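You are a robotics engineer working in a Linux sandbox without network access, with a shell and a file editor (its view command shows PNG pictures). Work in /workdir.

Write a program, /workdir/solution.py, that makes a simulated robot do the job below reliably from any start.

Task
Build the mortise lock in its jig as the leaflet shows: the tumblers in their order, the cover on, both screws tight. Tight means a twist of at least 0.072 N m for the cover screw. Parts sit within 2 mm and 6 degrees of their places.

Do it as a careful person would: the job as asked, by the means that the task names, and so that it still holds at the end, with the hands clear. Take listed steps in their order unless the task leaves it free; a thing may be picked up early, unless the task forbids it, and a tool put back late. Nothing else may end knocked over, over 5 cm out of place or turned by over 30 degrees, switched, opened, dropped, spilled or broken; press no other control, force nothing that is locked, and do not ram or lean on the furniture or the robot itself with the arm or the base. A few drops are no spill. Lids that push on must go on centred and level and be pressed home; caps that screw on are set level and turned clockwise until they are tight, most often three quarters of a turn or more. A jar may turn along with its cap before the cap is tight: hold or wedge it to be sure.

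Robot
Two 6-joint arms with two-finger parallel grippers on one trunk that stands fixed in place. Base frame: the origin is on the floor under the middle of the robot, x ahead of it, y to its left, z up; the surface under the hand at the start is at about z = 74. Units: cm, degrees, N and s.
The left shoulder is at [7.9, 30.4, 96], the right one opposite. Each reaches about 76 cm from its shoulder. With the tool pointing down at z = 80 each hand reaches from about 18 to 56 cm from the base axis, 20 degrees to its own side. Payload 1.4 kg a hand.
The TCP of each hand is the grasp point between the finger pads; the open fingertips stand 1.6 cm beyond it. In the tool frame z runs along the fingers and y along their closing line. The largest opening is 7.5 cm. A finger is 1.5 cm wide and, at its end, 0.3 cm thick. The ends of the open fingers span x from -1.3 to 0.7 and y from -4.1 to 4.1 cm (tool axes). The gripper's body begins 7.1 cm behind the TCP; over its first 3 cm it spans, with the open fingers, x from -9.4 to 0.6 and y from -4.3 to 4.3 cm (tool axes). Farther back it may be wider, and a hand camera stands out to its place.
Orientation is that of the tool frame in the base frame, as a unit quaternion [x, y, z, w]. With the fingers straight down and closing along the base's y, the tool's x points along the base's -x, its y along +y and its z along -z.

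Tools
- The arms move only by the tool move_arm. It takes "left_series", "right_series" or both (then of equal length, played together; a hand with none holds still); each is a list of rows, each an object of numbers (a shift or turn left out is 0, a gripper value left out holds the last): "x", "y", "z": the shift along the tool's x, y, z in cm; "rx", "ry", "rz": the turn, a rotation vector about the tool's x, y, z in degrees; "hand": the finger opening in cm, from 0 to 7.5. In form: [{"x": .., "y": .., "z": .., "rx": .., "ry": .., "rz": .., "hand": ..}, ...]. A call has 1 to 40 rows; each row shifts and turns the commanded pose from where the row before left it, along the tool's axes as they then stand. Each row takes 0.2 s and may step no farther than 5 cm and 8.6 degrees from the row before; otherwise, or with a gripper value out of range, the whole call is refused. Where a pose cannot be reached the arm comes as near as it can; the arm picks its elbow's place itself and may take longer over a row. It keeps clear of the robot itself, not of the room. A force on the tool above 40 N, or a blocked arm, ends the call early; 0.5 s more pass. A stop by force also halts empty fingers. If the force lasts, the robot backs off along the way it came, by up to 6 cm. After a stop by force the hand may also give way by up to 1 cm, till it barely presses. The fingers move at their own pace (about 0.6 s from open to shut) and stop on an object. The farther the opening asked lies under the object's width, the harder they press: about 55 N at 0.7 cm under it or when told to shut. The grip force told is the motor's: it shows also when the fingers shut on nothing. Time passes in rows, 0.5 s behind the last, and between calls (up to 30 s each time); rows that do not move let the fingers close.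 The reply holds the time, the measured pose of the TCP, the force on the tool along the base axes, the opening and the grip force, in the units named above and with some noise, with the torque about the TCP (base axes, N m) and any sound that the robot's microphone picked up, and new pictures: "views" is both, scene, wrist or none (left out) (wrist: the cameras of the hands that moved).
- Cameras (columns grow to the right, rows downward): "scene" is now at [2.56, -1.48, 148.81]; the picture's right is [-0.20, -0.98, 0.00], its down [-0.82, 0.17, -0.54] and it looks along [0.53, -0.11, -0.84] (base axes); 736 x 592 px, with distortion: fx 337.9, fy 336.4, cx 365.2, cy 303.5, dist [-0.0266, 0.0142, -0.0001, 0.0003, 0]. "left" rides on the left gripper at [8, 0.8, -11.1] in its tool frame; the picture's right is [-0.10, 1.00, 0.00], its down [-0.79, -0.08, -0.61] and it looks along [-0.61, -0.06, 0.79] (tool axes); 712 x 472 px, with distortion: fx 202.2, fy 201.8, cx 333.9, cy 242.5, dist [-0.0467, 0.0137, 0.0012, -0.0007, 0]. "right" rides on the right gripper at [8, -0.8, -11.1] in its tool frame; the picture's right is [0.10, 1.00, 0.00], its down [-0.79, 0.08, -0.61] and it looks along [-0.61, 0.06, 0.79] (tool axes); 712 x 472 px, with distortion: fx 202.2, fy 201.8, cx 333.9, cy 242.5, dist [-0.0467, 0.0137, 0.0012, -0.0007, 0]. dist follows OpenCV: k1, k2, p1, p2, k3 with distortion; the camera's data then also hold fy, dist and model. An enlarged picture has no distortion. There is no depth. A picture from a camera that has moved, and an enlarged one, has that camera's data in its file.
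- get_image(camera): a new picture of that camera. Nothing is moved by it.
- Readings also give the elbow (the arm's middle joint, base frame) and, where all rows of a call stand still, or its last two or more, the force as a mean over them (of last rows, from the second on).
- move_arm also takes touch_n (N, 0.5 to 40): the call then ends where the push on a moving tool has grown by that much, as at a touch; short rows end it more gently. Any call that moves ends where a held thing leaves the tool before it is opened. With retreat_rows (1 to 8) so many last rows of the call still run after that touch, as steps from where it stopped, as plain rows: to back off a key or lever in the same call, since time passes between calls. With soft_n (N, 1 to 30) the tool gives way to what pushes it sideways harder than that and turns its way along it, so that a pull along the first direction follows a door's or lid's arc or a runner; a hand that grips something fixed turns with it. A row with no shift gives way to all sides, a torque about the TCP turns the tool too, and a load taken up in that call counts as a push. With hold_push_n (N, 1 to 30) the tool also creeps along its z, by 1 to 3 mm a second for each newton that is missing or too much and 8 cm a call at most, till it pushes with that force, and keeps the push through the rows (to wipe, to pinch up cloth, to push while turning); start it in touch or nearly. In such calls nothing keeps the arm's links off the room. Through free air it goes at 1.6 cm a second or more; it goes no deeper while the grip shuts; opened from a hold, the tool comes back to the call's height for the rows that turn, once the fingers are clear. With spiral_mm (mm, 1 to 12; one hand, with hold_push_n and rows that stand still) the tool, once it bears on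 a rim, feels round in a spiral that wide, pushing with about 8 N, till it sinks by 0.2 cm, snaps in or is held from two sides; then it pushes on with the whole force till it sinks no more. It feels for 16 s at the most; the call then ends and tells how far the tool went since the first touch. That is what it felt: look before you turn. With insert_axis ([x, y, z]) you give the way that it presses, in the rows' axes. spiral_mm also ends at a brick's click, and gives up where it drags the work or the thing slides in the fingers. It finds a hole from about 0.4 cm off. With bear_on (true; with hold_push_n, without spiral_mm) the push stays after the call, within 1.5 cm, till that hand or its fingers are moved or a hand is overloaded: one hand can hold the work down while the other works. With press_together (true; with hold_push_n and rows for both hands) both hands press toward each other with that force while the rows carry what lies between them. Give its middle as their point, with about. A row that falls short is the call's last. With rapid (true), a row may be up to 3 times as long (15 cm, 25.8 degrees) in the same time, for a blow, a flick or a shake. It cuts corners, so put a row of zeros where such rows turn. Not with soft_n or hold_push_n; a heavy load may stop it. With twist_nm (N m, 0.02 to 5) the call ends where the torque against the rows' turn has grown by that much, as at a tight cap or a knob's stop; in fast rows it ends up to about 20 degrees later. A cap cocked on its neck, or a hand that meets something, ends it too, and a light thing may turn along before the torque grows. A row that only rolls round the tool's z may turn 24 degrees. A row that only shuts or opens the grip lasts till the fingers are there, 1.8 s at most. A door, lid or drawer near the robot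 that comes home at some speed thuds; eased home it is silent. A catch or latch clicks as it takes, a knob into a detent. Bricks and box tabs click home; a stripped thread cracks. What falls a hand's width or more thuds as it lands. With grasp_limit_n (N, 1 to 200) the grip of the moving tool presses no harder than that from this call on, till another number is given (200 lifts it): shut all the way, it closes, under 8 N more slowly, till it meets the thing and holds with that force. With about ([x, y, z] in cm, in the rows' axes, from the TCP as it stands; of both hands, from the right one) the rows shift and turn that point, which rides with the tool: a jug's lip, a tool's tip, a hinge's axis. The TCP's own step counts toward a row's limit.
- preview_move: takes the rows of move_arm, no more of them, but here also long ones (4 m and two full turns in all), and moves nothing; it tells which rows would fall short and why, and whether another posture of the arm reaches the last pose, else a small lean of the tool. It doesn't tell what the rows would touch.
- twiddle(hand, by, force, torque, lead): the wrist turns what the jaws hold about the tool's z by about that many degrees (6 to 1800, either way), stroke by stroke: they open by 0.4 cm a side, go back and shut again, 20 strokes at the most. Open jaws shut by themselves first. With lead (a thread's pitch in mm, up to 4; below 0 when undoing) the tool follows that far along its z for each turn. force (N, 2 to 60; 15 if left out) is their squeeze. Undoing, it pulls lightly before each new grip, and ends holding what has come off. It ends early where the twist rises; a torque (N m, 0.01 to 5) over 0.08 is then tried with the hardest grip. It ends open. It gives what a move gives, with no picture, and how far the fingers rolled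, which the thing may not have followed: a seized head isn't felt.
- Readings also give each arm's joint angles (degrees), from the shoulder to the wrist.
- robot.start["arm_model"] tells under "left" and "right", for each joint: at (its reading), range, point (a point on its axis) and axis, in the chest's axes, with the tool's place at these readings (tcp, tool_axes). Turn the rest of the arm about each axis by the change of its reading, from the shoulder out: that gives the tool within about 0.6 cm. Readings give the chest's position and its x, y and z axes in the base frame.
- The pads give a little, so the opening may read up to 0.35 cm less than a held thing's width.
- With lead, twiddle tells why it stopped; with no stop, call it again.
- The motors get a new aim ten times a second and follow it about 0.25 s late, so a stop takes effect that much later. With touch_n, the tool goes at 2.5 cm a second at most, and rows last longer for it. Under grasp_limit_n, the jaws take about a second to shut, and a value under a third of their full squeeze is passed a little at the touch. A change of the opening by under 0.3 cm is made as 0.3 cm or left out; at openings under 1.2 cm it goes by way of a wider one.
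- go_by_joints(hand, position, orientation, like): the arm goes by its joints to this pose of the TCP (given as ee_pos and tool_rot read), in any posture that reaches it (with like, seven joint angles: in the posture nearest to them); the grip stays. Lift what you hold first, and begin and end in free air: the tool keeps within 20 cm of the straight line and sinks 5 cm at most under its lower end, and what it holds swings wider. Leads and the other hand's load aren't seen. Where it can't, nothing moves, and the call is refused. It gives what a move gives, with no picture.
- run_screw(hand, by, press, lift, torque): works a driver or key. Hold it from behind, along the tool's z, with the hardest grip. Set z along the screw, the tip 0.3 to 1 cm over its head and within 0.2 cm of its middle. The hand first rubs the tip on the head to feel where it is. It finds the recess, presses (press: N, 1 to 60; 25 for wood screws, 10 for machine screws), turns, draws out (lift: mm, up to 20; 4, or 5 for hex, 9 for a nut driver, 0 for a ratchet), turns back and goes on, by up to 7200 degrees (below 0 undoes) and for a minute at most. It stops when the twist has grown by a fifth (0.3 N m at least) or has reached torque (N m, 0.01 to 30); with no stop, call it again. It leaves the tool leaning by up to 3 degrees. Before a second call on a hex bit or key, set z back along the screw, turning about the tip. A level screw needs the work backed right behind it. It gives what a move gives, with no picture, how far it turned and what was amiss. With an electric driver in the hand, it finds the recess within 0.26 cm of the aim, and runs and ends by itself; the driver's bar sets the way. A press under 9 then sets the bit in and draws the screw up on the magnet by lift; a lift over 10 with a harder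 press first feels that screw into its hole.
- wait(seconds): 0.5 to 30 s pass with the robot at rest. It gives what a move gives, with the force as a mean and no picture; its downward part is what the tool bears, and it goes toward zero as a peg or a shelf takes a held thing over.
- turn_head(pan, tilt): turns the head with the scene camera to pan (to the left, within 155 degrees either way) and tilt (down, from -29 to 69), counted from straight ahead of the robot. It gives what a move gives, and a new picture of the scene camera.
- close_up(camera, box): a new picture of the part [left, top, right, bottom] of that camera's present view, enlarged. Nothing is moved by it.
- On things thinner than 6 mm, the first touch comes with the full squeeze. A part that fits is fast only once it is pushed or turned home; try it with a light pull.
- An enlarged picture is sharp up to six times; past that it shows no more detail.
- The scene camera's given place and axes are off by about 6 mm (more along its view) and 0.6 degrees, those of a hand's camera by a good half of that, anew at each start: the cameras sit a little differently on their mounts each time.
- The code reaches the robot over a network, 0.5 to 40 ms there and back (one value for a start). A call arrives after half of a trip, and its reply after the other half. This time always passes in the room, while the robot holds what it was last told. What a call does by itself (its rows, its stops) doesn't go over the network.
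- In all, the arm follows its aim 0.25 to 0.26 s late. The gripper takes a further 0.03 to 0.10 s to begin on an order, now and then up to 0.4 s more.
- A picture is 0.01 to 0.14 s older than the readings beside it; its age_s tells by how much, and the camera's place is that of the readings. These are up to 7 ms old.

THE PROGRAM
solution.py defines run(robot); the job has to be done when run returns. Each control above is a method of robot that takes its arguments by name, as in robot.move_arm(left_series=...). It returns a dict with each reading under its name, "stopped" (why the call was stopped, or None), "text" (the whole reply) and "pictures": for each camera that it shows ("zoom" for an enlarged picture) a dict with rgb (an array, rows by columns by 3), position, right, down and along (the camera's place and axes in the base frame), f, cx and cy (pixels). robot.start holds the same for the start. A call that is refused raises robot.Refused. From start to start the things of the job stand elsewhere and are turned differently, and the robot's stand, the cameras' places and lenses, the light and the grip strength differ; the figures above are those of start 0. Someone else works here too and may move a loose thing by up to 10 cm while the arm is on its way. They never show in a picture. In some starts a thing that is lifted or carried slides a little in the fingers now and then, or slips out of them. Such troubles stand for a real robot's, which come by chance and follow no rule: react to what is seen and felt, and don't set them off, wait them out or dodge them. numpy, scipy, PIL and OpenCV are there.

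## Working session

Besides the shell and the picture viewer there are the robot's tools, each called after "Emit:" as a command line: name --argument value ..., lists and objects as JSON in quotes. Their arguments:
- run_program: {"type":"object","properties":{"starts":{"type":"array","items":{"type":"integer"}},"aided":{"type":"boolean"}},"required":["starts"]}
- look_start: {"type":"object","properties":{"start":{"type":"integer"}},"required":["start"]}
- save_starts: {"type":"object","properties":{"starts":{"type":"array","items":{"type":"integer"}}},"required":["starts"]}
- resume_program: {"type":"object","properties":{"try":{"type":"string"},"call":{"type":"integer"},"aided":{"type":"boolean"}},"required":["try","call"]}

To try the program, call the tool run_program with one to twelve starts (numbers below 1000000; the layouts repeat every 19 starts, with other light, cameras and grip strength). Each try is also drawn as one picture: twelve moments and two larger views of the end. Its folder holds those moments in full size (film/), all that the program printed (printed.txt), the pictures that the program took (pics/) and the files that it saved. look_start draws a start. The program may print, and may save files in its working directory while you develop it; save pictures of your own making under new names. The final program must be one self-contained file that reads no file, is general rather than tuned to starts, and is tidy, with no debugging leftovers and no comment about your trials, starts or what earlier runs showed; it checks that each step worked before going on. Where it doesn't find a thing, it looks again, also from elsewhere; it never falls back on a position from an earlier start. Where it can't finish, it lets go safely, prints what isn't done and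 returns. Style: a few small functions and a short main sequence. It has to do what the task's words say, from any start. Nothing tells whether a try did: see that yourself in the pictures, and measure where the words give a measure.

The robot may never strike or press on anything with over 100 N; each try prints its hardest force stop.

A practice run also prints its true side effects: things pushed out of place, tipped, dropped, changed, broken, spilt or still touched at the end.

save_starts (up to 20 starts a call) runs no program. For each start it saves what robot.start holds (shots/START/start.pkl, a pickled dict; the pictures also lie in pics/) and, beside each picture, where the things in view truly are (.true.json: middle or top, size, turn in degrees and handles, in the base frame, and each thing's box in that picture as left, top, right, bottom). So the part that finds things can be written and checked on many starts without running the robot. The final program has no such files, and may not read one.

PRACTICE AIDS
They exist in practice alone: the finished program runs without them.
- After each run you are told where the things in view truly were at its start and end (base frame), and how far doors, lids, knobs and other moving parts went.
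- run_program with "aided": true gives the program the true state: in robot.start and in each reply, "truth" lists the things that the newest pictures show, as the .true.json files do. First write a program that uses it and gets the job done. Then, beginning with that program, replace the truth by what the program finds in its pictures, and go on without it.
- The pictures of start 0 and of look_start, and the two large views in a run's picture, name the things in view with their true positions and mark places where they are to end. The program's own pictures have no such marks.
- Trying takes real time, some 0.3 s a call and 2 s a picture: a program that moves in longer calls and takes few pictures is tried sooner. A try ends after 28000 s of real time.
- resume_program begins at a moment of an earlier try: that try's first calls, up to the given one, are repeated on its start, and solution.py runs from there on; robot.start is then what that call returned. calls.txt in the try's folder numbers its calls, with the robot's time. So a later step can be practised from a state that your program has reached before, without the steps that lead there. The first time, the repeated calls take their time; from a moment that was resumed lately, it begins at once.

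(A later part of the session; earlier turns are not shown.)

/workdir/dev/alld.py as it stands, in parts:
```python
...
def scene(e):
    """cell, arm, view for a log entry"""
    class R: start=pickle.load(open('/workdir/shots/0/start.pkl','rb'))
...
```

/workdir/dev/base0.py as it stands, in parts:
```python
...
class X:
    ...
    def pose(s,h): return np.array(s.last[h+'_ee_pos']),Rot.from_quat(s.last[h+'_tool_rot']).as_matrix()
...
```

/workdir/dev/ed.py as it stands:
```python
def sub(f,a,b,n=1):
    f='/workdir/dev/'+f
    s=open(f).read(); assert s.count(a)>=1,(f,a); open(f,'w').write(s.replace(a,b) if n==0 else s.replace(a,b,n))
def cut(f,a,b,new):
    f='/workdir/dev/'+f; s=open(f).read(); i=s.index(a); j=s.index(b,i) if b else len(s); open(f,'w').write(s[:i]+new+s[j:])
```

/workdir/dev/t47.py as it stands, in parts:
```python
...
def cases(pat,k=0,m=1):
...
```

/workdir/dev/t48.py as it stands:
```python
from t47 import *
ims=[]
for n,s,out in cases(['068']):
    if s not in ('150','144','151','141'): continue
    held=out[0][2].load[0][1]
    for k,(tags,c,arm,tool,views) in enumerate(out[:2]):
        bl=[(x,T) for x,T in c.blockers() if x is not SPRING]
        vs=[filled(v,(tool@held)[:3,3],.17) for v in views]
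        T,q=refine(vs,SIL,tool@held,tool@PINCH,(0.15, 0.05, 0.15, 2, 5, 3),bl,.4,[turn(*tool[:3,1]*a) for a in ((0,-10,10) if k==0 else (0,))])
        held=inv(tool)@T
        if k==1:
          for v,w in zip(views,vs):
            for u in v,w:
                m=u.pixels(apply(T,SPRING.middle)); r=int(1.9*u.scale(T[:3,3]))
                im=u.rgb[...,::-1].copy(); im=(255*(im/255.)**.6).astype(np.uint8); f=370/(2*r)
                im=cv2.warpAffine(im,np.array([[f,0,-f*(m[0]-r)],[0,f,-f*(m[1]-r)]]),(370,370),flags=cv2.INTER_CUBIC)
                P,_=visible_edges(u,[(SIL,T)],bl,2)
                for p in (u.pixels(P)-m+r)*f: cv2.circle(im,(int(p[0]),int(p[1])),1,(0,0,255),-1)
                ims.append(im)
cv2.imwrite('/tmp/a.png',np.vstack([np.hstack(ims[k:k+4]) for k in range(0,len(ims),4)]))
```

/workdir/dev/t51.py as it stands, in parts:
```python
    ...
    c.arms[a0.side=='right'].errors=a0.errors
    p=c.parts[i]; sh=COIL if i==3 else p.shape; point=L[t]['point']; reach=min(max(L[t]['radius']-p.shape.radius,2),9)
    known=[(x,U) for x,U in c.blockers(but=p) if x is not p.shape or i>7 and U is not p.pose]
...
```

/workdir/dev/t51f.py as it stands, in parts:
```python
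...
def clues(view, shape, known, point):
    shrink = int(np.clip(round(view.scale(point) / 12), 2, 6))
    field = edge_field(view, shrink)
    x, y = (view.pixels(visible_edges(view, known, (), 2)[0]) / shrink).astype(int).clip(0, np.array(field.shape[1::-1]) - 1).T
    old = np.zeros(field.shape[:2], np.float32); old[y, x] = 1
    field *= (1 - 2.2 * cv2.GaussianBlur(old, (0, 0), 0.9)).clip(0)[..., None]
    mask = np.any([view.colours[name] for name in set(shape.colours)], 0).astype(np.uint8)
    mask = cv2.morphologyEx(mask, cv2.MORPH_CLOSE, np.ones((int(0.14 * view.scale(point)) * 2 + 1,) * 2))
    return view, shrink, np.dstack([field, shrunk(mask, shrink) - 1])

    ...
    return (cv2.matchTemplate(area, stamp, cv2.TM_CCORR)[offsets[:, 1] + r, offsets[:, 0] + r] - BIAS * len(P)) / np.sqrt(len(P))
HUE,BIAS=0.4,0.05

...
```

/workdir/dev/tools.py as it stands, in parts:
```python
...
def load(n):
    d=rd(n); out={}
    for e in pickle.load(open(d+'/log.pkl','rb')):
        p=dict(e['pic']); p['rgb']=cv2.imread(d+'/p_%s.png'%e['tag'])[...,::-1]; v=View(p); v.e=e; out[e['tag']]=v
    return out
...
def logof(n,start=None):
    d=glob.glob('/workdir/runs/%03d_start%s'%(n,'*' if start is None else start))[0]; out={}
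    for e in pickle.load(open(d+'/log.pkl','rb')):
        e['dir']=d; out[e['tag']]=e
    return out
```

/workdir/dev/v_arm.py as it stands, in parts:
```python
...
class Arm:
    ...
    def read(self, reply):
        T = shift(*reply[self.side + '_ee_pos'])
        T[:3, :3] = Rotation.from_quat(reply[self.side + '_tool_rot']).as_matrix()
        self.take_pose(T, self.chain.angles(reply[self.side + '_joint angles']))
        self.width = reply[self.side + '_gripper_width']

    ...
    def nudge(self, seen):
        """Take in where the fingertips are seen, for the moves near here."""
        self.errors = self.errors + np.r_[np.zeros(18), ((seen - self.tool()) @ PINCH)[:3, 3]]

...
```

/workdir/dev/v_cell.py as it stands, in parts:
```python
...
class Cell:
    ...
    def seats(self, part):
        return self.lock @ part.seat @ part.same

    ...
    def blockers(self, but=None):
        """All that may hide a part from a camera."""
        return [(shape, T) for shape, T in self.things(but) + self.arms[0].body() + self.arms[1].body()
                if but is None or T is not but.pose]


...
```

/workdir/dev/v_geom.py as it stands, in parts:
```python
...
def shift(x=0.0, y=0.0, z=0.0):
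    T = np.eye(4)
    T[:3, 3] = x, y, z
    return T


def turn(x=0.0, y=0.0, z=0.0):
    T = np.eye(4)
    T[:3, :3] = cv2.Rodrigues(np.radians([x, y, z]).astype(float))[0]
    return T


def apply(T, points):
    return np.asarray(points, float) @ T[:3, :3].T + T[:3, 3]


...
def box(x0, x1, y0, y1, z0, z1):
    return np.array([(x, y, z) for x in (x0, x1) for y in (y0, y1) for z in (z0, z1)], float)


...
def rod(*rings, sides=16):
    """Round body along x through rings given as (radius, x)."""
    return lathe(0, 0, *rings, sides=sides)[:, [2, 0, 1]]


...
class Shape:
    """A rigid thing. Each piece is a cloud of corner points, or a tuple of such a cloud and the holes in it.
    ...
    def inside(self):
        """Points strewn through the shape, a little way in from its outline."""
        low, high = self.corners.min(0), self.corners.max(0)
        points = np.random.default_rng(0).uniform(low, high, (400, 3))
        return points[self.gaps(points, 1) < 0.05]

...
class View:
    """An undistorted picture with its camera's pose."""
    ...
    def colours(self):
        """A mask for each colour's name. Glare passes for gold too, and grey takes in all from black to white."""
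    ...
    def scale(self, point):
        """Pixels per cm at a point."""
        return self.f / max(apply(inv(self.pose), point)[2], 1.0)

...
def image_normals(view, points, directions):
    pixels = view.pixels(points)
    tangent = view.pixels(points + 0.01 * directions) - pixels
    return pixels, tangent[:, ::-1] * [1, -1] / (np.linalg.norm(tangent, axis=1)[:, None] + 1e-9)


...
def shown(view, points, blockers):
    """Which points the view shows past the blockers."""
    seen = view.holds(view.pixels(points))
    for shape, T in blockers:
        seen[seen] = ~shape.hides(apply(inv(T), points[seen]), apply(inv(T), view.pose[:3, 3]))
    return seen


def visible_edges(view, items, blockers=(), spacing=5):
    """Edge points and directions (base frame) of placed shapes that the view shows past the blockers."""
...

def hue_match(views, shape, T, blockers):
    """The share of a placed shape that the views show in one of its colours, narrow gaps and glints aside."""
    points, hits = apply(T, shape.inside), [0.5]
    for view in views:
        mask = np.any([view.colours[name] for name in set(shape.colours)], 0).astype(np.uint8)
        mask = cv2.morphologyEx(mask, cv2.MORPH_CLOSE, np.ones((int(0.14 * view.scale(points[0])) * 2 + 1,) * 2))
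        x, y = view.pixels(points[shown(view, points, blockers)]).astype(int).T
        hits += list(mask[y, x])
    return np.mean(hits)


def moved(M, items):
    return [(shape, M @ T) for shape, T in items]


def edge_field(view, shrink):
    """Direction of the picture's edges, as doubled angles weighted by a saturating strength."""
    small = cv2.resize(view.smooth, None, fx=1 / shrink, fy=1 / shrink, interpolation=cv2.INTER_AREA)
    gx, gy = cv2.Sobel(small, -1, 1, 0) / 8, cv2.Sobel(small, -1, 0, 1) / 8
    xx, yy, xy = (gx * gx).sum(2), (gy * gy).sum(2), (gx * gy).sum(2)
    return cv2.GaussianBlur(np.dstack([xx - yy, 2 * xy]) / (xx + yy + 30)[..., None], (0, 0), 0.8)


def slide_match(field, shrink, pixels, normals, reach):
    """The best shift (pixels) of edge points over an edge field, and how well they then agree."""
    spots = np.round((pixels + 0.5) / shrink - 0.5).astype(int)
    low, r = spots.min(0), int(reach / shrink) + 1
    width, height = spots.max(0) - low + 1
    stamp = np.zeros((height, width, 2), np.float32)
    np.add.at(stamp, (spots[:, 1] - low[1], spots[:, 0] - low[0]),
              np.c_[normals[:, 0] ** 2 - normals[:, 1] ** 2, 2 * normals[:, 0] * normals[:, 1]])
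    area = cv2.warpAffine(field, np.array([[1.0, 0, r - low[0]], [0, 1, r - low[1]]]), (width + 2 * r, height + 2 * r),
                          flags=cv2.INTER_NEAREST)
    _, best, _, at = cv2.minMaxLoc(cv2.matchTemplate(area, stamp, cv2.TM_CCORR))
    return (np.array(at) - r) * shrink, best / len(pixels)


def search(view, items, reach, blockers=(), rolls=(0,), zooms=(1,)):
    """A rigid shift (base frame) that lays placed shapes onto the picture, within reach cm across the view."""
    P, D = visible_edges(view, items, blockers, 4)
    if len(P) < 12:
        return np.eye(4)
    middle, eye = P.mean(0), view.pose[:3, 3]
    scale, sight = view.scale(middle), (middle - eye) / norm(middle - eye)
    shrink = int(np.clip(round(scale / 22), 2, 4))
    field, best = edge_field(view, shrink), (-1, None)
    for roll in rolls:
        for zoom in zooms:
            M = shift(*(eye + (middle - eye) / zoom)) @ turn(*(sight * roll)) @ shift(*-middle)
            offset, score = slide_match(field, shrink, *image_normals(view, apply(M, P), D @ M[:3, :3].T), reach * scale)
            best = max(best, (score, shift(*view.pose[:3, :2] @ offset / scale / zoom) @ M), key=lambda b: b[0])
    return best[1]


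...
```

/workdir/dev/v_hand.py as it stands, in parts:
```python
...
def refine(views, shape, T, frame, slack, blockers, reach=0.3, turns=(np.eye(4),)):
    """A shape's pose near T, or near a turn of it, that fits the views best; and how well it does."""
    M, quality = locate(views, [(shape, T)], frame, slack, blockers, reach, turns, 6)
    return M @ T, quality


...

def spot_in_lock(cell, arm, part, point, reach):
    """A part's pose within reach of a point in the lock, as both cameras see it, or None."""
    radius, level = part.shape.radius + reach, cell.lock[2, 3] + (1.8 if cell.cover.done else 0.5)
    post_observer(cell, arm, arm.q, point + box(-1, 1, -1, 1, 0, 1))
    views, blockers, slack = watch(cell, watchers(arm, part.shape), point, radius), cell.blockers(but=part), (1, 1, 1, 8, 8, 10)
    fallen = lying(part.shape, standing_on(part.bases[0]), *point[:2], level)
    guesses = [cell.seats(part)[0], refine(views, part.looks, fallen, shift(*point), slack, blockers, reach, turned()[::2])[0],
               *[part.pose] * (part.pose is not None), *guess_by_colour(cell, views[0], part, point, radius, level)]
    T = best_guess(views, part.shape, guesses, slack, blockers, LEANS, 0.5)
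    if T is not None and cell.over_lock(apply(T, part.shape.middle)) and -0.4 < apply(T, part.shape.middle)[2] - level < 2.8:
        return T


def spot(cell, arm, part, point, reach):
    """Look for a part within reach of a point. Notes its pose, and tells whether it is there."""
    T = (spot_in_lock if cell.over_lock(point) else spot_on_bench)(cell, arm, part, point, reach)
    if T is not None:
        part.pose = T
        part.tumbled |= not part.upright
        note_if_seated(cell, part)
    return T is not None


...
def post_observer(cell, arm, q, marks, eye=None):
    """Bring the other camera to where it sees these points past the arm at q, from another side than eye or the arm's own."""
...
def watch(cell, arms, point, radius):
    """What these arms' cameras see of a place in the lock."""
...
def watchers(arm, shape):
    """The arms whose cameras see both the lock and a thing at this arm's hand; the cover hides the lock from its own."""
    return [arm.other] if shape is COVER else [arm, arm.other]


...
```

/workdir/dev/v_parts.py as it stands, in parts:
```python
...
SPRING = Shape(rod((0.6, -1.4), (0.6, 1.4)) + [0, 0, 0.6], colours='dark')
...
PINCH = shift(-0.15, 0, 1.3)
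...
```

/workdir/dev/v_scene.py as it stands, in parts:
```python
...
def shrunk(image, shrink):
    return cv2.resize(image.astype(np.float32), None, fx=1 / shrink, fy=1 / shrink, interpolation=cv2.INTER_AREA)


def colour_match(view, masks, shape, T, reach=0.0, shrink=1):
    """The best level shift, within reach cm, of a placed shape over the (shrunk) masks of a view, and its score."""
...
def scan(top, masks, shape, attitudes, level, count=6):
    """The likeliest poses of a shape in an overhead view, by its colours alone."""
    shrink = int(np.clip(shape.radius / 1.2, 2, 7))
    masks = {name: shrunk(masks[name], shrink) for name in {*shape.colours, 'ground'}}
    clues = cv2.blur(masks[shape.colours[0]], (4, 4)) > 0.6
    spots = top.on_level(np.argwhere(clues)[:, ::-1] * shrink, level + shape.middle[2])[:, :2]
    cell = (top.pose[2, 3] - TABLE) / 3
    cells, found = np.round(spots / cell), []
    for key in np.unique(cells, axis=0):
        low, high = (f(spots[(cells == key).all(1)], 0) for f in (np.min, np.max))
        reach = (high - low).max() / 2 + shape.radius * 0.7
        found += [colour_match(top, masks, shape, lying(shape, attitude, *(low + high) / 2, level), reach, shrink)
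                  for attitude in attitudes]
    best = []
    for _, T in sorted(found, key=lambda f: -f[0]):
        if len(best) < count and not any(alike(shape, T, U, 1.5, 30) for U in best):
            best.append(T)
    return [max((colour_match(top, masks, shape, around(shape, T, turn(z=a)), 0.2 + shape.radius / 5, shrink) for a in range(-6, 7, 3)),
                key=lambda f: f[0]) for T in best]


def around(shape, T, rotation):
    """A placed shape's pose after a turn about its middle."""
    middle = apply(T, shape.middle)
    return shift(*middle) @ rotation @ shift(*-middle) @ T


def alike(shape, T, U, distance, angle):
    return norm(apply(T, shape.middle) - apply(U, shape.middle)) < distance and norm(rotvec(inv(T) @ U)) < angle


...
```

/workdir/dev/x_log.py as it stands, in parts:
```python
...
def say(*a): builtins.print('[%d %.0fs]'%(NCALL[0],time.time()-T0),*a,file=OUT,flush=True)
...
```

View /tmp/a.png

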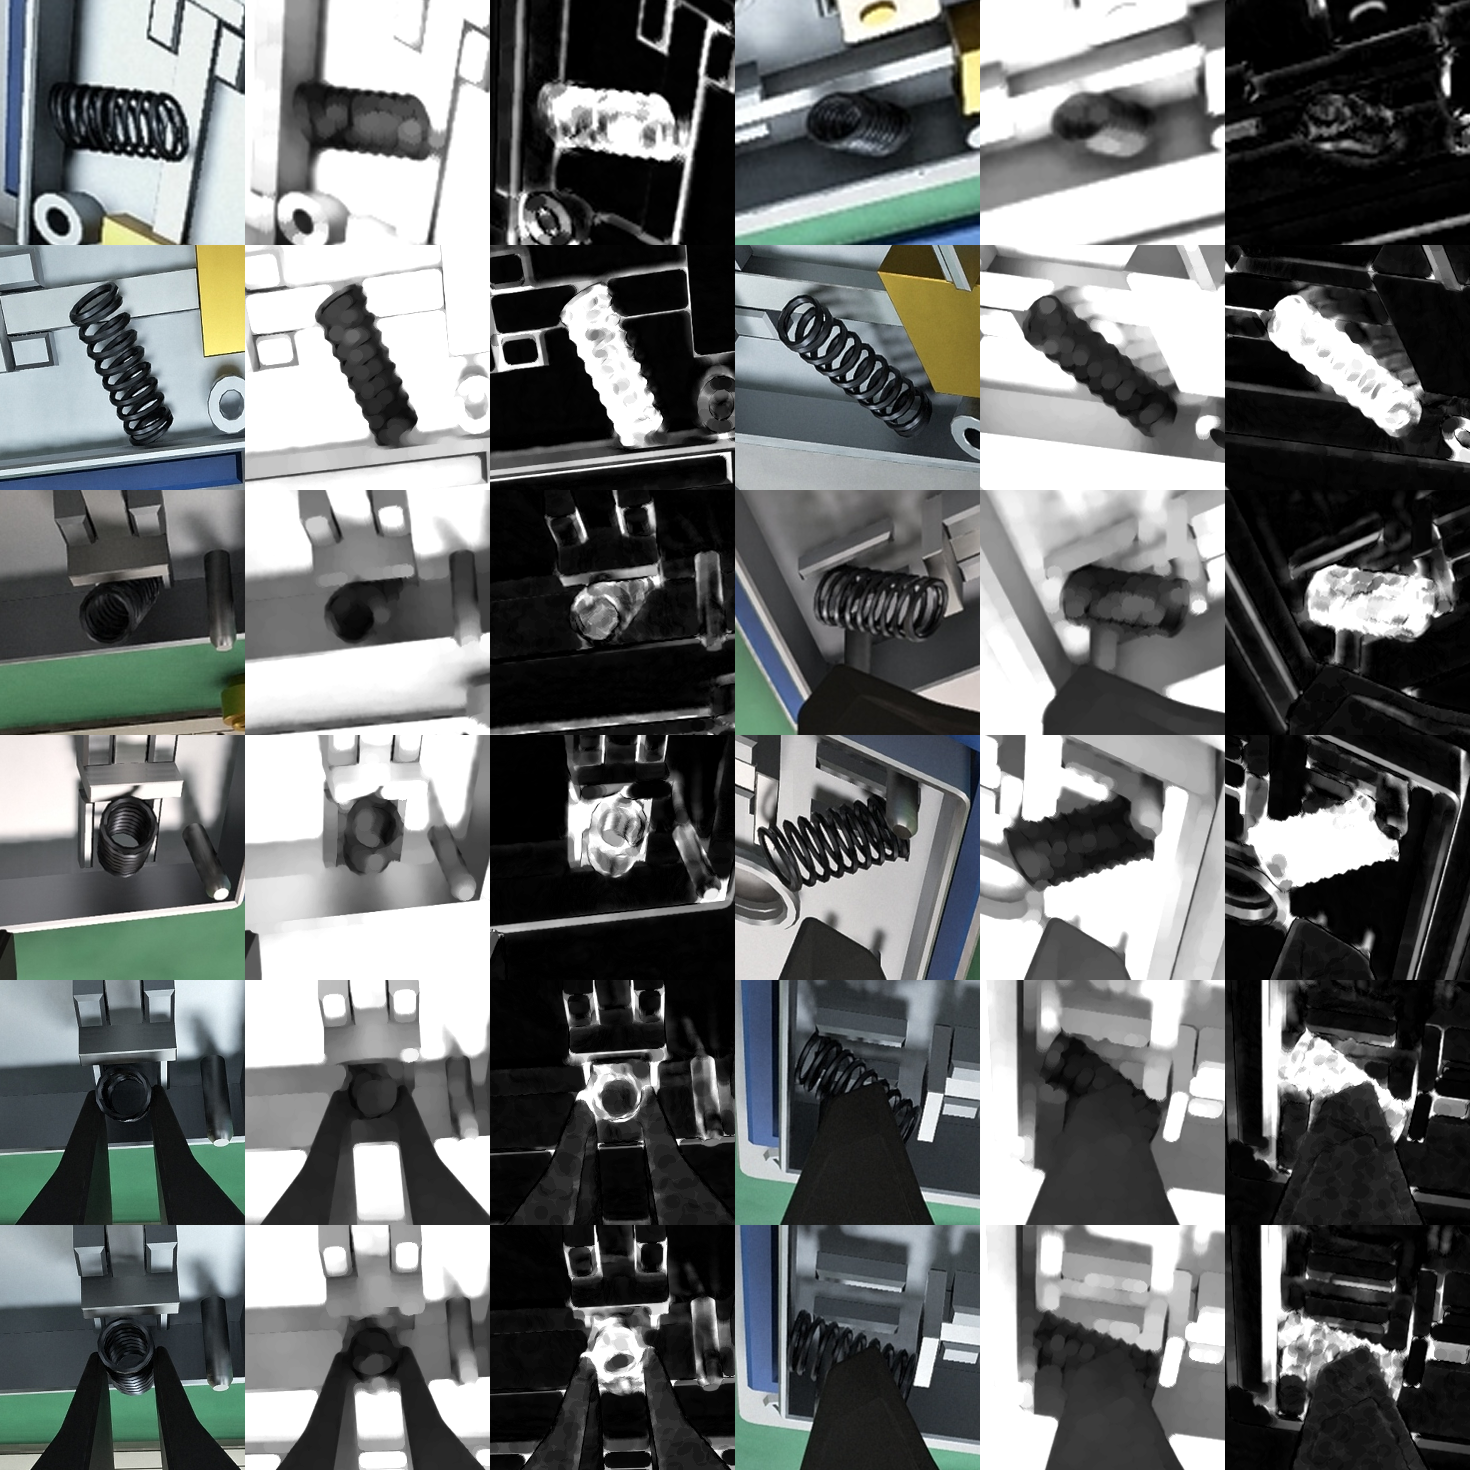

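```bash
cd /workdir/dev; cat > t53f.py <<'E'
import copy
def coils(view, point, top=0.6, r=0.15, r2=0.15):
    kernel,k2 = (cv2.getStructuringElement(cv2.MORPH_ELLIPSE, (2 * int(x * view.scale(point)) + 1,) * 2) for x in (r,r2))
    light = np.log(cv2.GaussianBlur(view.rgb.max(2).astype(np.float32), (0, 0), 0.7) + 8)
    texture = cv2.morphologyEx(light, cv2.MORPH_CLOSE, kernel) - cv2.morphologyEx(light, cv2.MORPH_OPEN, kernel)
    texture = cv2.morphologyEx(cv2.medianBlur(texture,5), cv2.MORPH_OPEN, k2)
    grey = (230 * (1 - texture / top).clip(0)**1).astype(np.uint8)
    return View(dict(rgb=np.dstack([grey] * 3), f=view.f, cx=view.centre[0], cy=view.centre[1]), view.pose)
def cyl(r,l):
    sh=Shape(rod((r,-l),(r,l))+[0,0,.6],colours='dark'); sh.crease[:]=False; return sh
E
cat > t53.py <<'E'
from t47 import *
exec(open('t53f.py').read())
data=[]
for n,s,out in cases(['056','068']):
    for k,(tags,c,arm,tool,views) in enumerate(out[1:3]):
        if len(views)==2 and arm.load:
            held=arm.load[0][1]; P=(tool@held)[:3,3]
            data.append((tool,held,[(x,T) for x,T in c.blockers() if x is not SPRING],views,P))
k=int(sys.argv[1])
for top,r,l in [(.6,.57,1.35),(.6,.54,1.3),(.6,.57,1.3),(.6,.6,1.35),(.4,.57,1.35),(.9,.57,1.35),(.6,.54,1.35),(.6,.6,1.4)][k::2]:
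    sh=cyl(r,l); R=[]
    for tool,held,bl,vs,P in data:
        T=tool@held; vs=[coils(v,P,top) for v in vs]
        T,q=refine(vs,sh,T,tool@PINCH,(0.3, 0.05, 0.3, 2, 8, 3),bl,.4,[turn(*tool[:3,1]*a) for a in (0,-10,10)])
        R.append((q,np.degrees(np.arcsin(T[2,0]))))
    print(top,r,l,np.mean(R,0),np.std(R,0),np.round(np.array(R)[:,1]),flush=True)
E
export OMP_NUM_THREADS=1 OPENBLAS_NUM_THREADS=1; (python3 t53.py 0 > /tmp/o0 & python3 t53.py 1 > /tmp/o1; wait); cat /tmp/o0 /tmp/o1 | tr -d '.' | tr -s ' '
sed -e 's/^from t47 import \*/from t47 import *\nexec(open("t53f.py").read()); SIL=cyl(.57,1.35)/; s/filled(v,(tool@held)\[:3,3\],.17)/coils(v,(tool@held)[:3,3])/' t48.py > t54.py; python3 t54.py
```

```text
06 057 135 [063 169] [006 762] [ 8 6 -4 -7 10 11 -2 -2 8 3 16 11 6 5 10 -0 -1 -4 3 2 -10 -9 -7 13 -9 -10 7 -8]
06 057 13 [06 266] [006 974] [ 8 14 -2 -8 10 11 -2 -4 14 8 15 10 8 7 10 17 -1 11 4 -18 -8 -11 -10 13 -8 -11 7 -8]
04 057 135 [ 06 -003] [006 787] [ 7 14 -6 -7 10 10 -2 -3 8 3 -10 -7 6 6 -7 -2 -1 -4 4 9 -8 -9 -7 16 -9 -9 6 -8]
06 054 135 [061 014] [005 871] [ 8 15 -7 -9 9 12 -3 5 12 6 -10 16 7 6 -6 -2 -3 -5 6 5 -9 -10 -8 -10 -9 -11 7 -8]
06 054 13 [059 113] [004 975] [ 10 15 -7 -7 11 12 4 5 17 11 -13 16 9 9 7 -5 3 -6 8 7 -8 -13 -10 -9 -11 -11 -9 -4]
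06 06 135 [062 144] [005 681] [ 4 6 -4 8 7 8 0 -1 6 1 16 13 4 3 -4 1 0 -2 2 2 -9 -7 15 -7 -10 -7 3 -7]
09 057 135 [062 163] [006 769] [ 5 9 -3 -7 7 9 -1 14 8 2 -6 15 5 5 -4 12 -1 -4 2 1 -10 -9 -3 16 -10 -7 6 -8]
06 06 14 [06 079] [005 685] [ 3 3 -12 -5 8 10 1 -0 4 3 16 13 1 1 -3 2 11 -3 0 7 -8 -6 -3 -6 -8 -5 7 -8]
```

View /tmp/a.png

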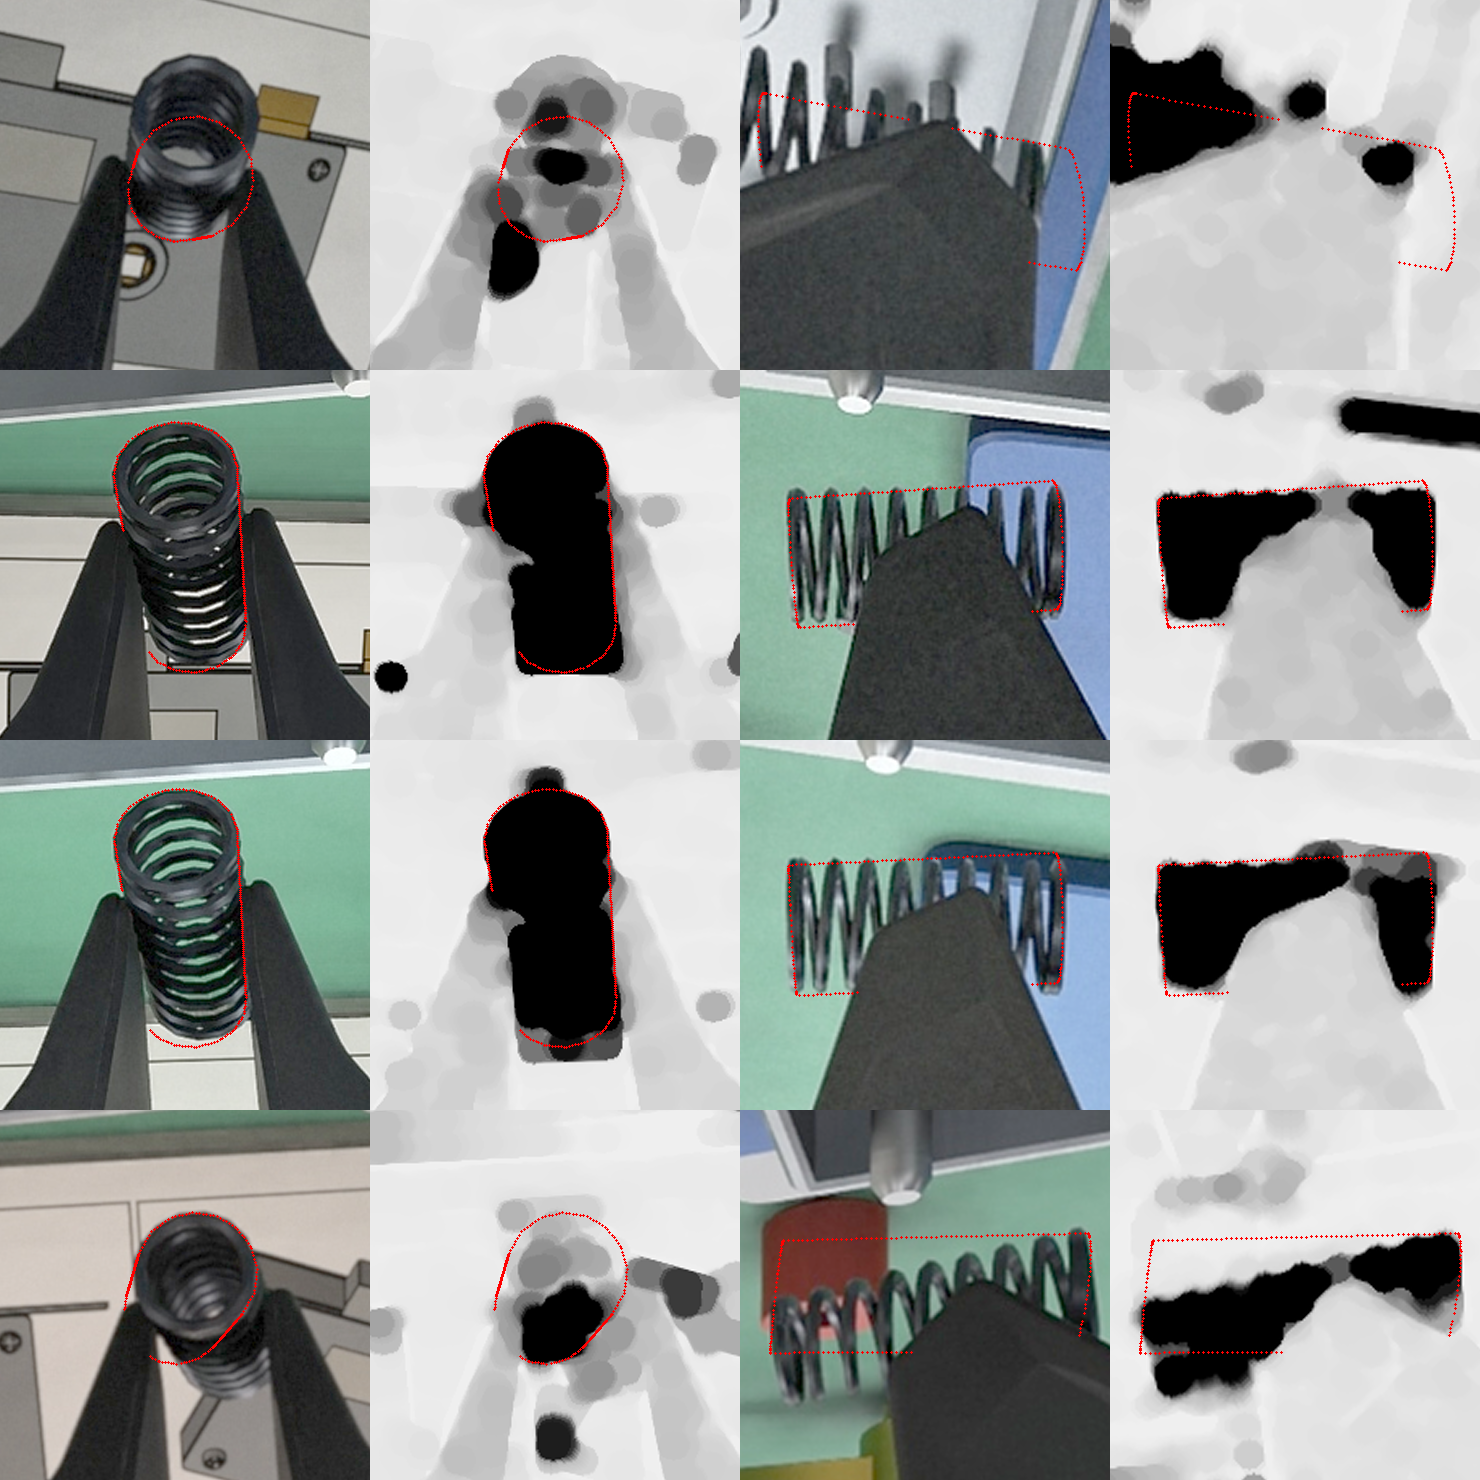

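```bash
cd /workdir/dev; python3 - <<'E'
s=open('t51f.py').read()
s=s.replace('''    return view, shrink, np.dstack([field, shrunk(mask, shrink) - 1])''','''    if shape is SPRING:
        kernel = cv2.getStructuringElement(cv2.MORPH_ELLIPSE, (2 * int(0.15 * view.scale(point)) + 1,) * 2)
        light = np.log(cv2.GaussianBlur(view.rgb.max(2).astype(np.float32), (0, 0), 0.7) + 8)
        texture = cv2.morphologyEx(light, cv2.MORPH_CLOSE, kernel) - cv2.morphologyEx(light, cv2.MORPH_OPEN, kernel)
        mask = W*(cv2.morphologyEx(texture, cv2.MORPH_OPEN, kernel).clip(0,.5)*2-.4)+1
    return view, shrink, np.dstack([field, shrunk(mask, shrink) - 1])''').replace('HUE,BIAS=0.4,0.05','HUE,BIAS,W=0.4,0.05,1.5')
open('t51f.py','w').write(s)
E
sed -i 's/sh=COIL if i==3 else p.shape/sh=p.shape/' t51.py; python3 t51.py
```

```text
150 0207l,0208r r9 43s 9.1 [-1.47  7.21  0.88] 8.5 [-1.39  6.89  1.17] 8.4 [-1.38  6.95  1.16]
150 0212l,0213r r2 8s 13.2 [-1.45  7.08  1.01] 13.2 [-1.45  7.    1.09] 13.1 [-1.45  7.    1.07]
126 0172l,0173r r5 10s 10.2 [2.44 5.32 1.63] 10.0 [2.42 5.32 1.64] 10.0 [2.5  5.33 1.67]
126 0195r,0196l r2 6s 9.5 [2.67 5.65 1.33] 9.2 [2.76 5.65 1.17] 8.8 [2.6  5.65 1.36]
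105 0076r,0077l r5 9s 6.4 [-1.18 -7.42  0.79] 5.5 [-1.18 -7.81  0.77] 5.3 [-1.19 -7.65  0.94]
105 1299r,1300l r9 23s 11.5 [ 1.08 -2.91  0.58] 10.8 [ 1.08 -2.92  0.6 ] 8.6 [ 1.07 -2.99  0.54]
86 0372r,0373l r2 8s 11.9 [1.06 2.72 1.06] 9.1 [1.34 2.61 0.94] 8.3 [1.51 2.45 0.59]
150 0175l,0176r r2 6s 6.0 [3.05 5.72 1.04] 5.3 [3.72 5.56 0.91] 5.0 [3.72 5.56 0.91]
150 0172l,0173r r2 6s 7.2 [3.06 5.66 1.37] 7.0 [3.66 5.59 1.28] 6.8 [3.27 5.57 1.41]
```

View /tmp/a.png

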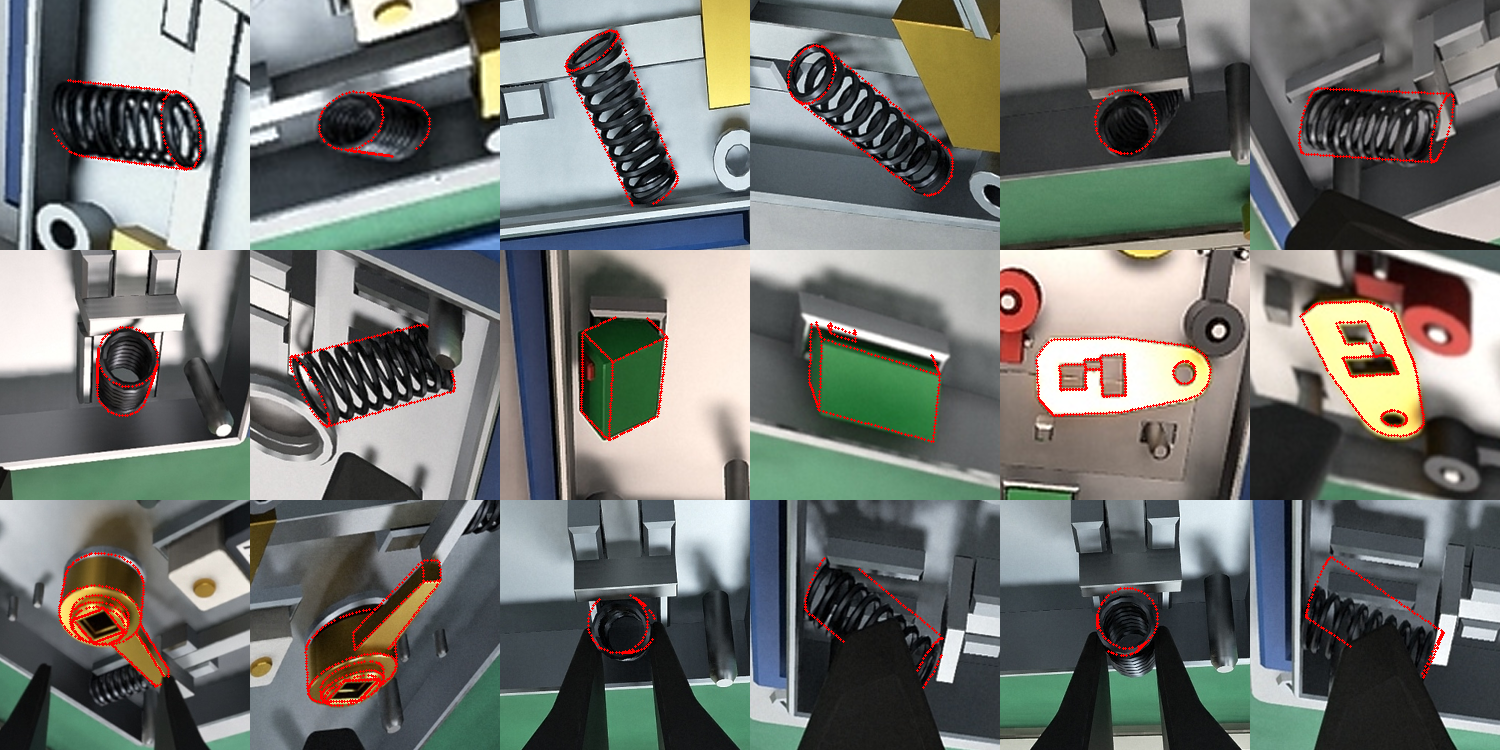

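```bash
cd /workdir/dev; cat > /tmp/e1.py <<'E'
from ed import *
cut('v_geom.py','def hue_match(','def moved(','')
sub('v_geom.py','''        """Points strewn through the shape, a little way in from its outline."""
        low, high = self.corners.min(0), self.corners.max(0)
        points = np.random.default_rng(0).uniform(low, high, (400, 3))
''','''        """Points strewn through the shape."""
        points = np.random.default_rng(0).uniform(self.corners.min(0), self.corners.max(0), (400, 3))
''')
cut('v_geom.py','def slide_match(','def search(','''def doubled(normals):
    return np.c_[normals[:, 0] ** 2 - normals[:, 1] ** 2, 2 * normals[:, 0] * normals[:, 1]]


def slide(field, shrink, pixels, weights, r):
    """The weighted sum of a shrunk field's channels at some pixels, for each of their shifts by up to r of its cells."""
    spots = np.round((pixels + 0.5) / shrink - 0.5).astype(int)
    low = spots.min(0)
    width, height = spots.max(0) - low + 1
    stamp = np.zeros((height, width, field.shape[2]), np.float32)
    np.add.at(stamp, (spots[:, 1] - low[1], spots[:, 0] - low[0]), weights)
    area = cv2.warpAffine(field, np.c_[np.eye(2), r - low], (width + 2 * r, height + 2 * r), flags=cv2.INTER_NEAREST)
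    return cv2.matchTemplate(area, stamp, cv2.TM_CCORR)


''')
sub('v_geom.py','''    field, best = edge_field(view, shrink), (-1, None)
    for roll in rolls:
        for zoom in zooms:
            M = shift(*(eye + (middle - eye) / zoom)) @ turn(*(sight * roll)) @ shift(*-middle)
            offset, score = slide_match(field, shrink, *image_normals(view, apply(M, P), D @ M[:3, :3].T), reach * scale)
            best = max(best, (score, shift(*view.pose[:3, :2] @ offset / scale / zoom) @ M), key=lambda b: b[0])
    return best[1]
''','''    field, r, found = edge_field(view, shrink), int(reach * scale / shrink) + 1, []
    for roll, zoom in product(rolls, zooms):
        M = shift(*(eye + (middle - eye) / zoom)) @ turn(*(sight * roll)) @ shift(*-middle)
        pixels, normals = image_normals(view, apply(M, P), D @ M[:3, :3].T)
        _, score, _, at = cv2.minMaxLoc(slide(field, shrink, pixels, doubled(normals), r))
        found.append((score, shift(*view.pose[:3, :2] @ (np.array(at) - r) * shrink / scale / zoom) @ M))
    return max(found, key=lambda f: f[0])[1]
''')
sub('v_scene.py','''    best = []
    for _, T in sorted(found, key=lambda f: -f[0]):
        if len(best) < count and not any(alike(shape, T, U, 1.5, 30) for U in best):
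            best.append(T)
    return [max((colour_match(top, masks, shape, around(shape, T, turn(z=a)), 0.2 + shape.radius / 5, shrink) for a in range(-6, 7, 3)),
                key=lambda f: f[0]) for T in best]
''','''    return [max((colour_match(top, masks, shape, around(shape, T, turn(z=a)), 0.2 + shape.radius / 5, shrink) for a in range(-6, 7, 3)),
                key=lambda f: f[0]) for T in leaders(shape, found, count, 1.5, 30)]


def leaders(shape, found, count, distance, angle):
    """The best few of some scored poses, no two of them alike."""
    best = []
    for _, T in sorted(found, key=lambda f: -f[0]):
        if len(best) < count and not any(alike(shape, T, U, distance, angle) for U in best):
            best.append(T)
    return best
''')
open('v_scene.py','a').write('''

def own_colour(view, shape, point):
    """What each pixel says for or against a shape by its colours, glints aside. The spring is told by its fine texture."""
    kernel = cv2.getStructuringElement(cv2.MORPH_ELLIPSE, (2 * int(0.15 * view.scale(point)) + 1,) * 2)
    if shape is SPRING:
        light = np.log(cv2.GaussianBlur(view.rgb.max(2).astype(np.float32), (0, 0), 0.7) + 8)
        texture = cv2.morphologyEx(light, cv2.MORPH_CLOSE, kernel) - cv2.morphologyEx(light, cv2.MORPH_OPEN, kernel)
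        return 1.2 * cv2.morphologyEx(texture, cv2.MORPH_OPEN, kernel).clip(0, 0.5) - 0.3
    mask = np.any([view.colours[name] for name in set(shape.colours)], 0).astype(np.float32)
    return 0.4 * cv2.morphologyEx(mask, cv2.MORPH_CLOSE, kernel) - 0.38


class Clues:
    """What views from several sides show of a shape near a point: its colours, and edges that no known thing accounts for."""

    def __init__(self, views, shape, point, known):
        self.shape, self.known, self.fields = shape, known, []
        for view in views:
            shrink = int(np.clip(round(view.scale(point) / 12), 2, 6))
            old = np.zeros(view.rgb.shape[:2], np.float32)
            old[tuple(view.pixels(visible_edges(view, known, (), 2)[0]).astype(int).T[::-1])] = 1
            fresh = (1 - 2.2 * cv2.GaussianBlur(np.float32(shrunk(old, shrink) > 0), (0, 0), 0.9)).clip(0)
            field = np.dstack([edge_field(view, shrink) * fresh[..., None], shrunk(own_colour(view, shape, point), shrink)])
            self.fields.append((view, shrink, field))

    def best(self, T, shifts=np.zeros((1, 3)), hidden=True):
        """The score of the best shift of the shape from a pose, and the pose then. What is hidden is left out, if asked."""
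        middle, inside, scores = apply(T, self.shape.middle), apply(T, self.shape.inside), np.zeros(len(shifts))
        for view, shrink, field in self.fields:
            P, D = visible_edges(view, [(self.shape, T)], self.known * hidden, 0.12 * view.scale(middle))
            if len(P):
                (pixels, normals), inner = image_normals(view, P, D), view.pixels(inside[shown(view, inside, self.known * hidden)])
                weights = np.vstack([np.insert(doubled(normals), 2, 0, 1), np.tile([0, 0, len(P) / (len(inner) + 1)], (len(inner), 1))])
                x, y = np.round((view.pixels(middle + shifts) - view.pixels(middle)) / shrink).astype(int).T
                r = np.abs([x, y]).max()
                scores += slide(field, shrink, np.vstack([pixels, inner]), weights, r)[y + r, x + r] / np.sqrt(len(P)) - np.sqrt(len(P)) / 20
        return scores.max(), shift(*shifts[scores.argmax()]) @ T


def cloud_of_shifts(reach, step, heights):
    across = np.arange(-reach, reach + step / 2, step)
    return np.array(list(product(across, across, heights)))


def rummage(clues, point, reach, guesses):
    """The likeliest poses of a shape that lies anyhow within reach of a point, narrowed down from these guesses and random ones."""
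    shape, rng, attitudes = clues.shape, np.random.default_rng(0), np.tile(np.eye(4), (20000, 1, 1))
    attitudes[:, :3, :3] = Rotation.random(len(attitudes), 0).as_matrix()
    heights = np.ptp(attitudes[:, 2, :3] @ shape.corners.T, axis=1)
    shifts = cloud_of_shifts(reach, max(0.15, reach / 45), np.arange(-1.8, 1.9, 0.3))
    found = [clues.best(shift(*point) @ A @ shift(*-shape.middle), shifts, False) for A in attitudes[heights < heights.min() + 1.8][:500]]
    shifts = cloud_of_shifts(0.4, 0.08, np.arange(-0.4, 0.41, 0.08))
    for count, spread in (14, 14), (7, 9), (4, 6), (3, 3.5):
        found = [clues.best(around(shape, T, turn(*rng.normal(0, spread / shape.radius ** 0.5, 3) * (k > 0))), shifts, count < 5)
                 for T, k in product(leaders(shape, found, count, 0.7, 20) + guesses, range(16))]
        guesses = []
    return leaders(shape, found, 3, 0.7, 20)
''')
cut('v_hand.py','def spot_in_lock(','def spot(','''def spot_in_lock(cell, arm, part, point, reach):
    """A part's pose within reach of a point in or at the lock, as both cameras see it, or None."""
    point = np.r_[point[:2], cell.lock[2, 3] + 1]
    post_observer(cell, arm, arm.q, point + box(-1, 1, -1, 1, 0, 1))
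    views = watch(cell, watchers(arm, part.shape), point, part.shape.radius + reach)
    clues = Clues(views, part.shape, point, cell.blockers(but=part))
    guesses = rummage(clues, point, reach, [cell.seats(part)[0], *[part.pose] * (part.pose is not None)])
    fits = [refine(views, part.shape, T, shift(*apply(T, part.shape.middle)), (0.2, 0.2, 0.2, 4, 4, 4), clues.known, 0.1) for T in guesses]
    score, T = max((clues.best(T) for T, quality in fits if quality > 0.55), default=(0, None), key=lambda f: f[0])
    say('  rummaged',score,[clues.best(T)[0] for T in guesses]) # DEBUG
    if score > 4:
        return T


''')
E
PYTHONPATH=$PYTHONPATH:. python3 /tmp/e1.py
cat > t55.py <<'E'
from alld import *
import alld,re
alld.say=lambda *a: None
np.set_printoptions(precision=2,suppress=True,linewidth=200)
cases=[(68,'150','0207l,0208r',[3,4,5,6,7,10,12]),(68,'150','0212l,0213r',[3,6,9,12]),(56,'126','0172l,0173r',[3,4,6,7,9,10]),(56,'126','0195r,0196l',[3]),(56,'105','0076r,0077l',[0,1,2,3,6,12]),(56,'105','1299r,1300l',[8,9,10,12]),(54,'86','0372r,0373l',[4,6,8])]
for n,s,tags,I in cases[int(sys.argv[1])::2]:
    L=logof(n,s); views=[]
    for t in tags.split(','):
        c,a,v=scene(L[t]); v.pose=L[t]['anchored']; views.append(v); a.nudge(v.pose@inv(a.eye))
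        if len(views)==1: a0=a
    c.arms[a0.side=='right'].errors=a0.errors
    for i in I:
        p=c.parts[i]; point=np.r_[L[t]['point'][:2],c.lock[2,3]+1]; reach=min(max(L[t]['radius']-c.parts[I[0]].shape.radius,2),9)
        t0=time.time(); cl=Clues(views,p.shape,point,c.blockers(but=p)); G=rummage(cl,point,reach,[c.seats(p)[0]])
        fits=[refine(views, p.shape, T, shift(*apply(T, p.shape.middle)), (0.2, 0.2, 0.2, 4, 4, 4), cl.known, 0.1) for T in G]
        T=max(fits,key=lambda f:cl.best(f[0])[0])[0]; N=sum(np.sqrt(len(visible_edges(v,[(p.shape,T)],cl.known,.12*v.scale(point))[0])) for v in views)
        print(s,tags[:4],p.name,'TRUE'*(i==I[0]),'r%.0f %.0fs'%(reach,time.time()-t0),*['%.1f>%.1f q%.2f'%(cl.best(g)[0],cl.best(T)[0],q) for g,(T,q) in zip(G,fits)],'mean %.2f'%(cl.best(T)[0]/N),apply(inv(c.lock)@T,p.shape.middle),flush=True)
E
export OMP_NUM_THREADS=1 OPENBLAS_NUM_THREADS=1; (python3 t55.py 0 > /tmp/o0 & python3 t55.py 1 > /tmp/o1; wait); cat /tmp/o0 /tmp/o1 | tr -s ' '
```

```text
150 0207 spring TRUE r9 40s 6.7>7.4 q0.87 7.9>7.5 q0.87 7.5>6.4 q0.87 mean 0.41 [-1.44 7.12 0.94]
150 0207 follower r9 45s 4.7>0.0 q0.00 4.9>1.2 q0.62 1.9>1.2 q0.46 mean 0.08 [-4.51 5.38 1.13]
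150 0207 cam r9 42s 1.1>-1.9 q0.69 2.0>2.1 q0.59 1.7>1.9 q0.74 mean 0.15 [-9.64 -8.7 -0.85]
150 0207 rocker r9 42s 5.1>4.2 q0.65 3.9>1.8 q0.61 3.3>2.7 q0.74 mean 0.26 [-0.6 8.28 -0.11]
150 0207 deadbolt r9 41s 11.0>8.5 q0.42 9.5>4.9 q0.49 9.0>3.7 q0.51 mean 0.21 [-0.93 7.82 2.73]
150 0207 steel tumbler r9 42s 12.0>10.7 q0.63 11.9>10.7 q0.64 11.4>10.2 q0.64 mean 0.30 [-1. 8.28 3.26]
150 0207 left screw r9 34s 5.6>2.2 q0.65 5.5>4.7 q0.55 4.0>0.0 q0.60 mean 0.32 [1.21 1.64 1.36]
126 0172 spring TRUE r5 13s 9.4>7.5 q0.72 9.3>6.5 q0.69 8.7>6.5 q0.73 mean 0.38 [2.42 5.37 1.69]
126 0172 follower r5 13s 0.0>0.0 q0.00 -0.1>-0.7 q0.66 -1.7>-2.2 q0.33 mean nan [-1.03 4.6 -1.68]
126 0172 rocker r5 11s 6.4>6.3 q0.59 6.5>2.4 q0.56 6.6>7.3 q0.32 mean 0.35 [ 2.48 2.67 -0.26]
126 0172 deadbolt r5 14s 11.7>11.2 q0.54 10.5>4.7 q0.47 9.4>9.9 q0.49 mean 0.30 [2.14 2.64 0.16]
126 0172 black tumbler r5 13s 9.0>6.0 q0.50 8.3>6.2 q0.49 6.8>4.3 q0.54 mean 0.16 [-1.3 4.03 3.4 ]
126 0172 steel tumbler r5 13s 13.4>12.3 q0.54 0.0>0.0 q0.00 0.0>0.0 q0.00 mean 0.37 [1.98 2.69 0.77]
105 0076 switch TRUE r5 13s 6.3>6.2 q0.82 6.3>6.3 q0.84 5.7>6.2 q0.75 mean 0.31 [-1.17 -7.49 0.78]
105 0076 motor r5 14s 9.8>4.8 q0.36 6.8>3.3 q0.43 5.0>3.3 q0.34 mean 0.24 [ 2.5 -5.87 0.06]
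105 0076 latch r5 14s 7.5>5.2 q0.41 3.1>-1.1 q0.42 0.0>0.0 q0.00 mean 0.18 [ 3.61 -3.7 0.96]
105 0076 spring r5 12s 4.0>-1.2 q0.74 3.6>-0.9 q0.75 1.5>0.8 q0.55 mean 0.05 [-1.33 -8.42 0.71]
105 0076 rocker r5 12s 4.4>0.5 q0.36 6.5>5.6 q0.51 5.5>3.7 q0.41 mean 0.28 [ 3.86 -6.13 0.63]
105 0076 left screw r5 10s 0.0>0.0 q0.00 0.0>0.0 q0.00 0.0>0.0 q0.00 mean nan [ 1.33 -5.64 -1.86]
86 0372 follower TRUE r2 9s 12.5>13.1 q0.81 9.3>13.1 q0.82 9.0>11.2 q0.60 mean 0.36 [1.06 2.72 1.12]
86 0372 rocker r2 8s 6.4>1.4 q0.39 5.2>5.5 q0.47 6.0>2.0 q0.42 mean 0.23 [1.95 5.76 2.98]
86 0372 brass tumbler r2 9s 3.9>-0.4 q0.81 3.1>1.1 q0.70 2.7>0.9 q0.64 mean 0.10 [1.3 3.31 0.88]
150 0212 spring TRUE r2 8s 12.2>11.9 q0.67 12.1>11.7 q0.69 11.7>11.4 q0.69 mean 0.61 [-1.42 7.05 1.01]
150 0212 rocker r2 8s 4.8>3.6 q0.56 4.3>1.4 q0.51 4.2>-0.3 q0.50 mean 0.19 [-0.58 8.14 0.56]
150 0212 black tumbler r2 10s 2.9>1.3 q0.54 2.2>1.6 q0.54 1.4>1.3 q0.53 mean 0.07 [-1.06 6.64 0.15]
150 0212 left screw r2 8s 4.4>3.8 q0.69 3.4>3.9 q0.69 3.1>3.6 q0.68 mean 0.21 [-1.27 6.79 1.07]
126 0195 spring TRUE r2 8s 7.2>7.9 q0.78 7.6>7.6 q0.76 7.6>7.5 q0.76 mean 0.42 [2.67 5.66 1.29]
105 1299 brass tumbler TRUE r9 26s 11.7>11.6 q0.90 10.2>9.8 q0.86 9.3>10.6 q0.87 mean 0.33 [ 1.05 -2.91 0.62]
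105 1299 black tumbler r9 26s 11.4>7.7 q0.88 9.2>6.4 q0.88 9.1>0.4 q0.86 mean 0.34 [-7.07 -8.14 0.05]
105 1299 steel tumbler r9 26s 9.1>0.0 q0.00 2.5>0.0 q0.00 8.7>2.3 q0.93 mean 0.23 [-5.49 0.75 -1.15]
105 1299 left screw r9 23s 4.7>4.6 q0.48 3.7>3.9 q0.49 2.9>3.3 q0.34 mean 0.35 [ 2.77 -6.56 0.18]/workdir/dev/t55.py:17: RuntimeWarning: invalid value encountered in scalar divide
  print(s,tags[:4],p.name,'TRUE'*(i==I[0]),'r%.0f %.0fs'%(reach,time.time()-t0),*['%.1f>%.1f q%.2f'%(cl.best(g)[0],cl.best(T)[0],q) for g,(T,q) in zip(G,fits)],'mean %.2f'%(cl.best(T)[0]/N),apply(inv(c.lock)@T,p.shape.middle),flush=True)
```

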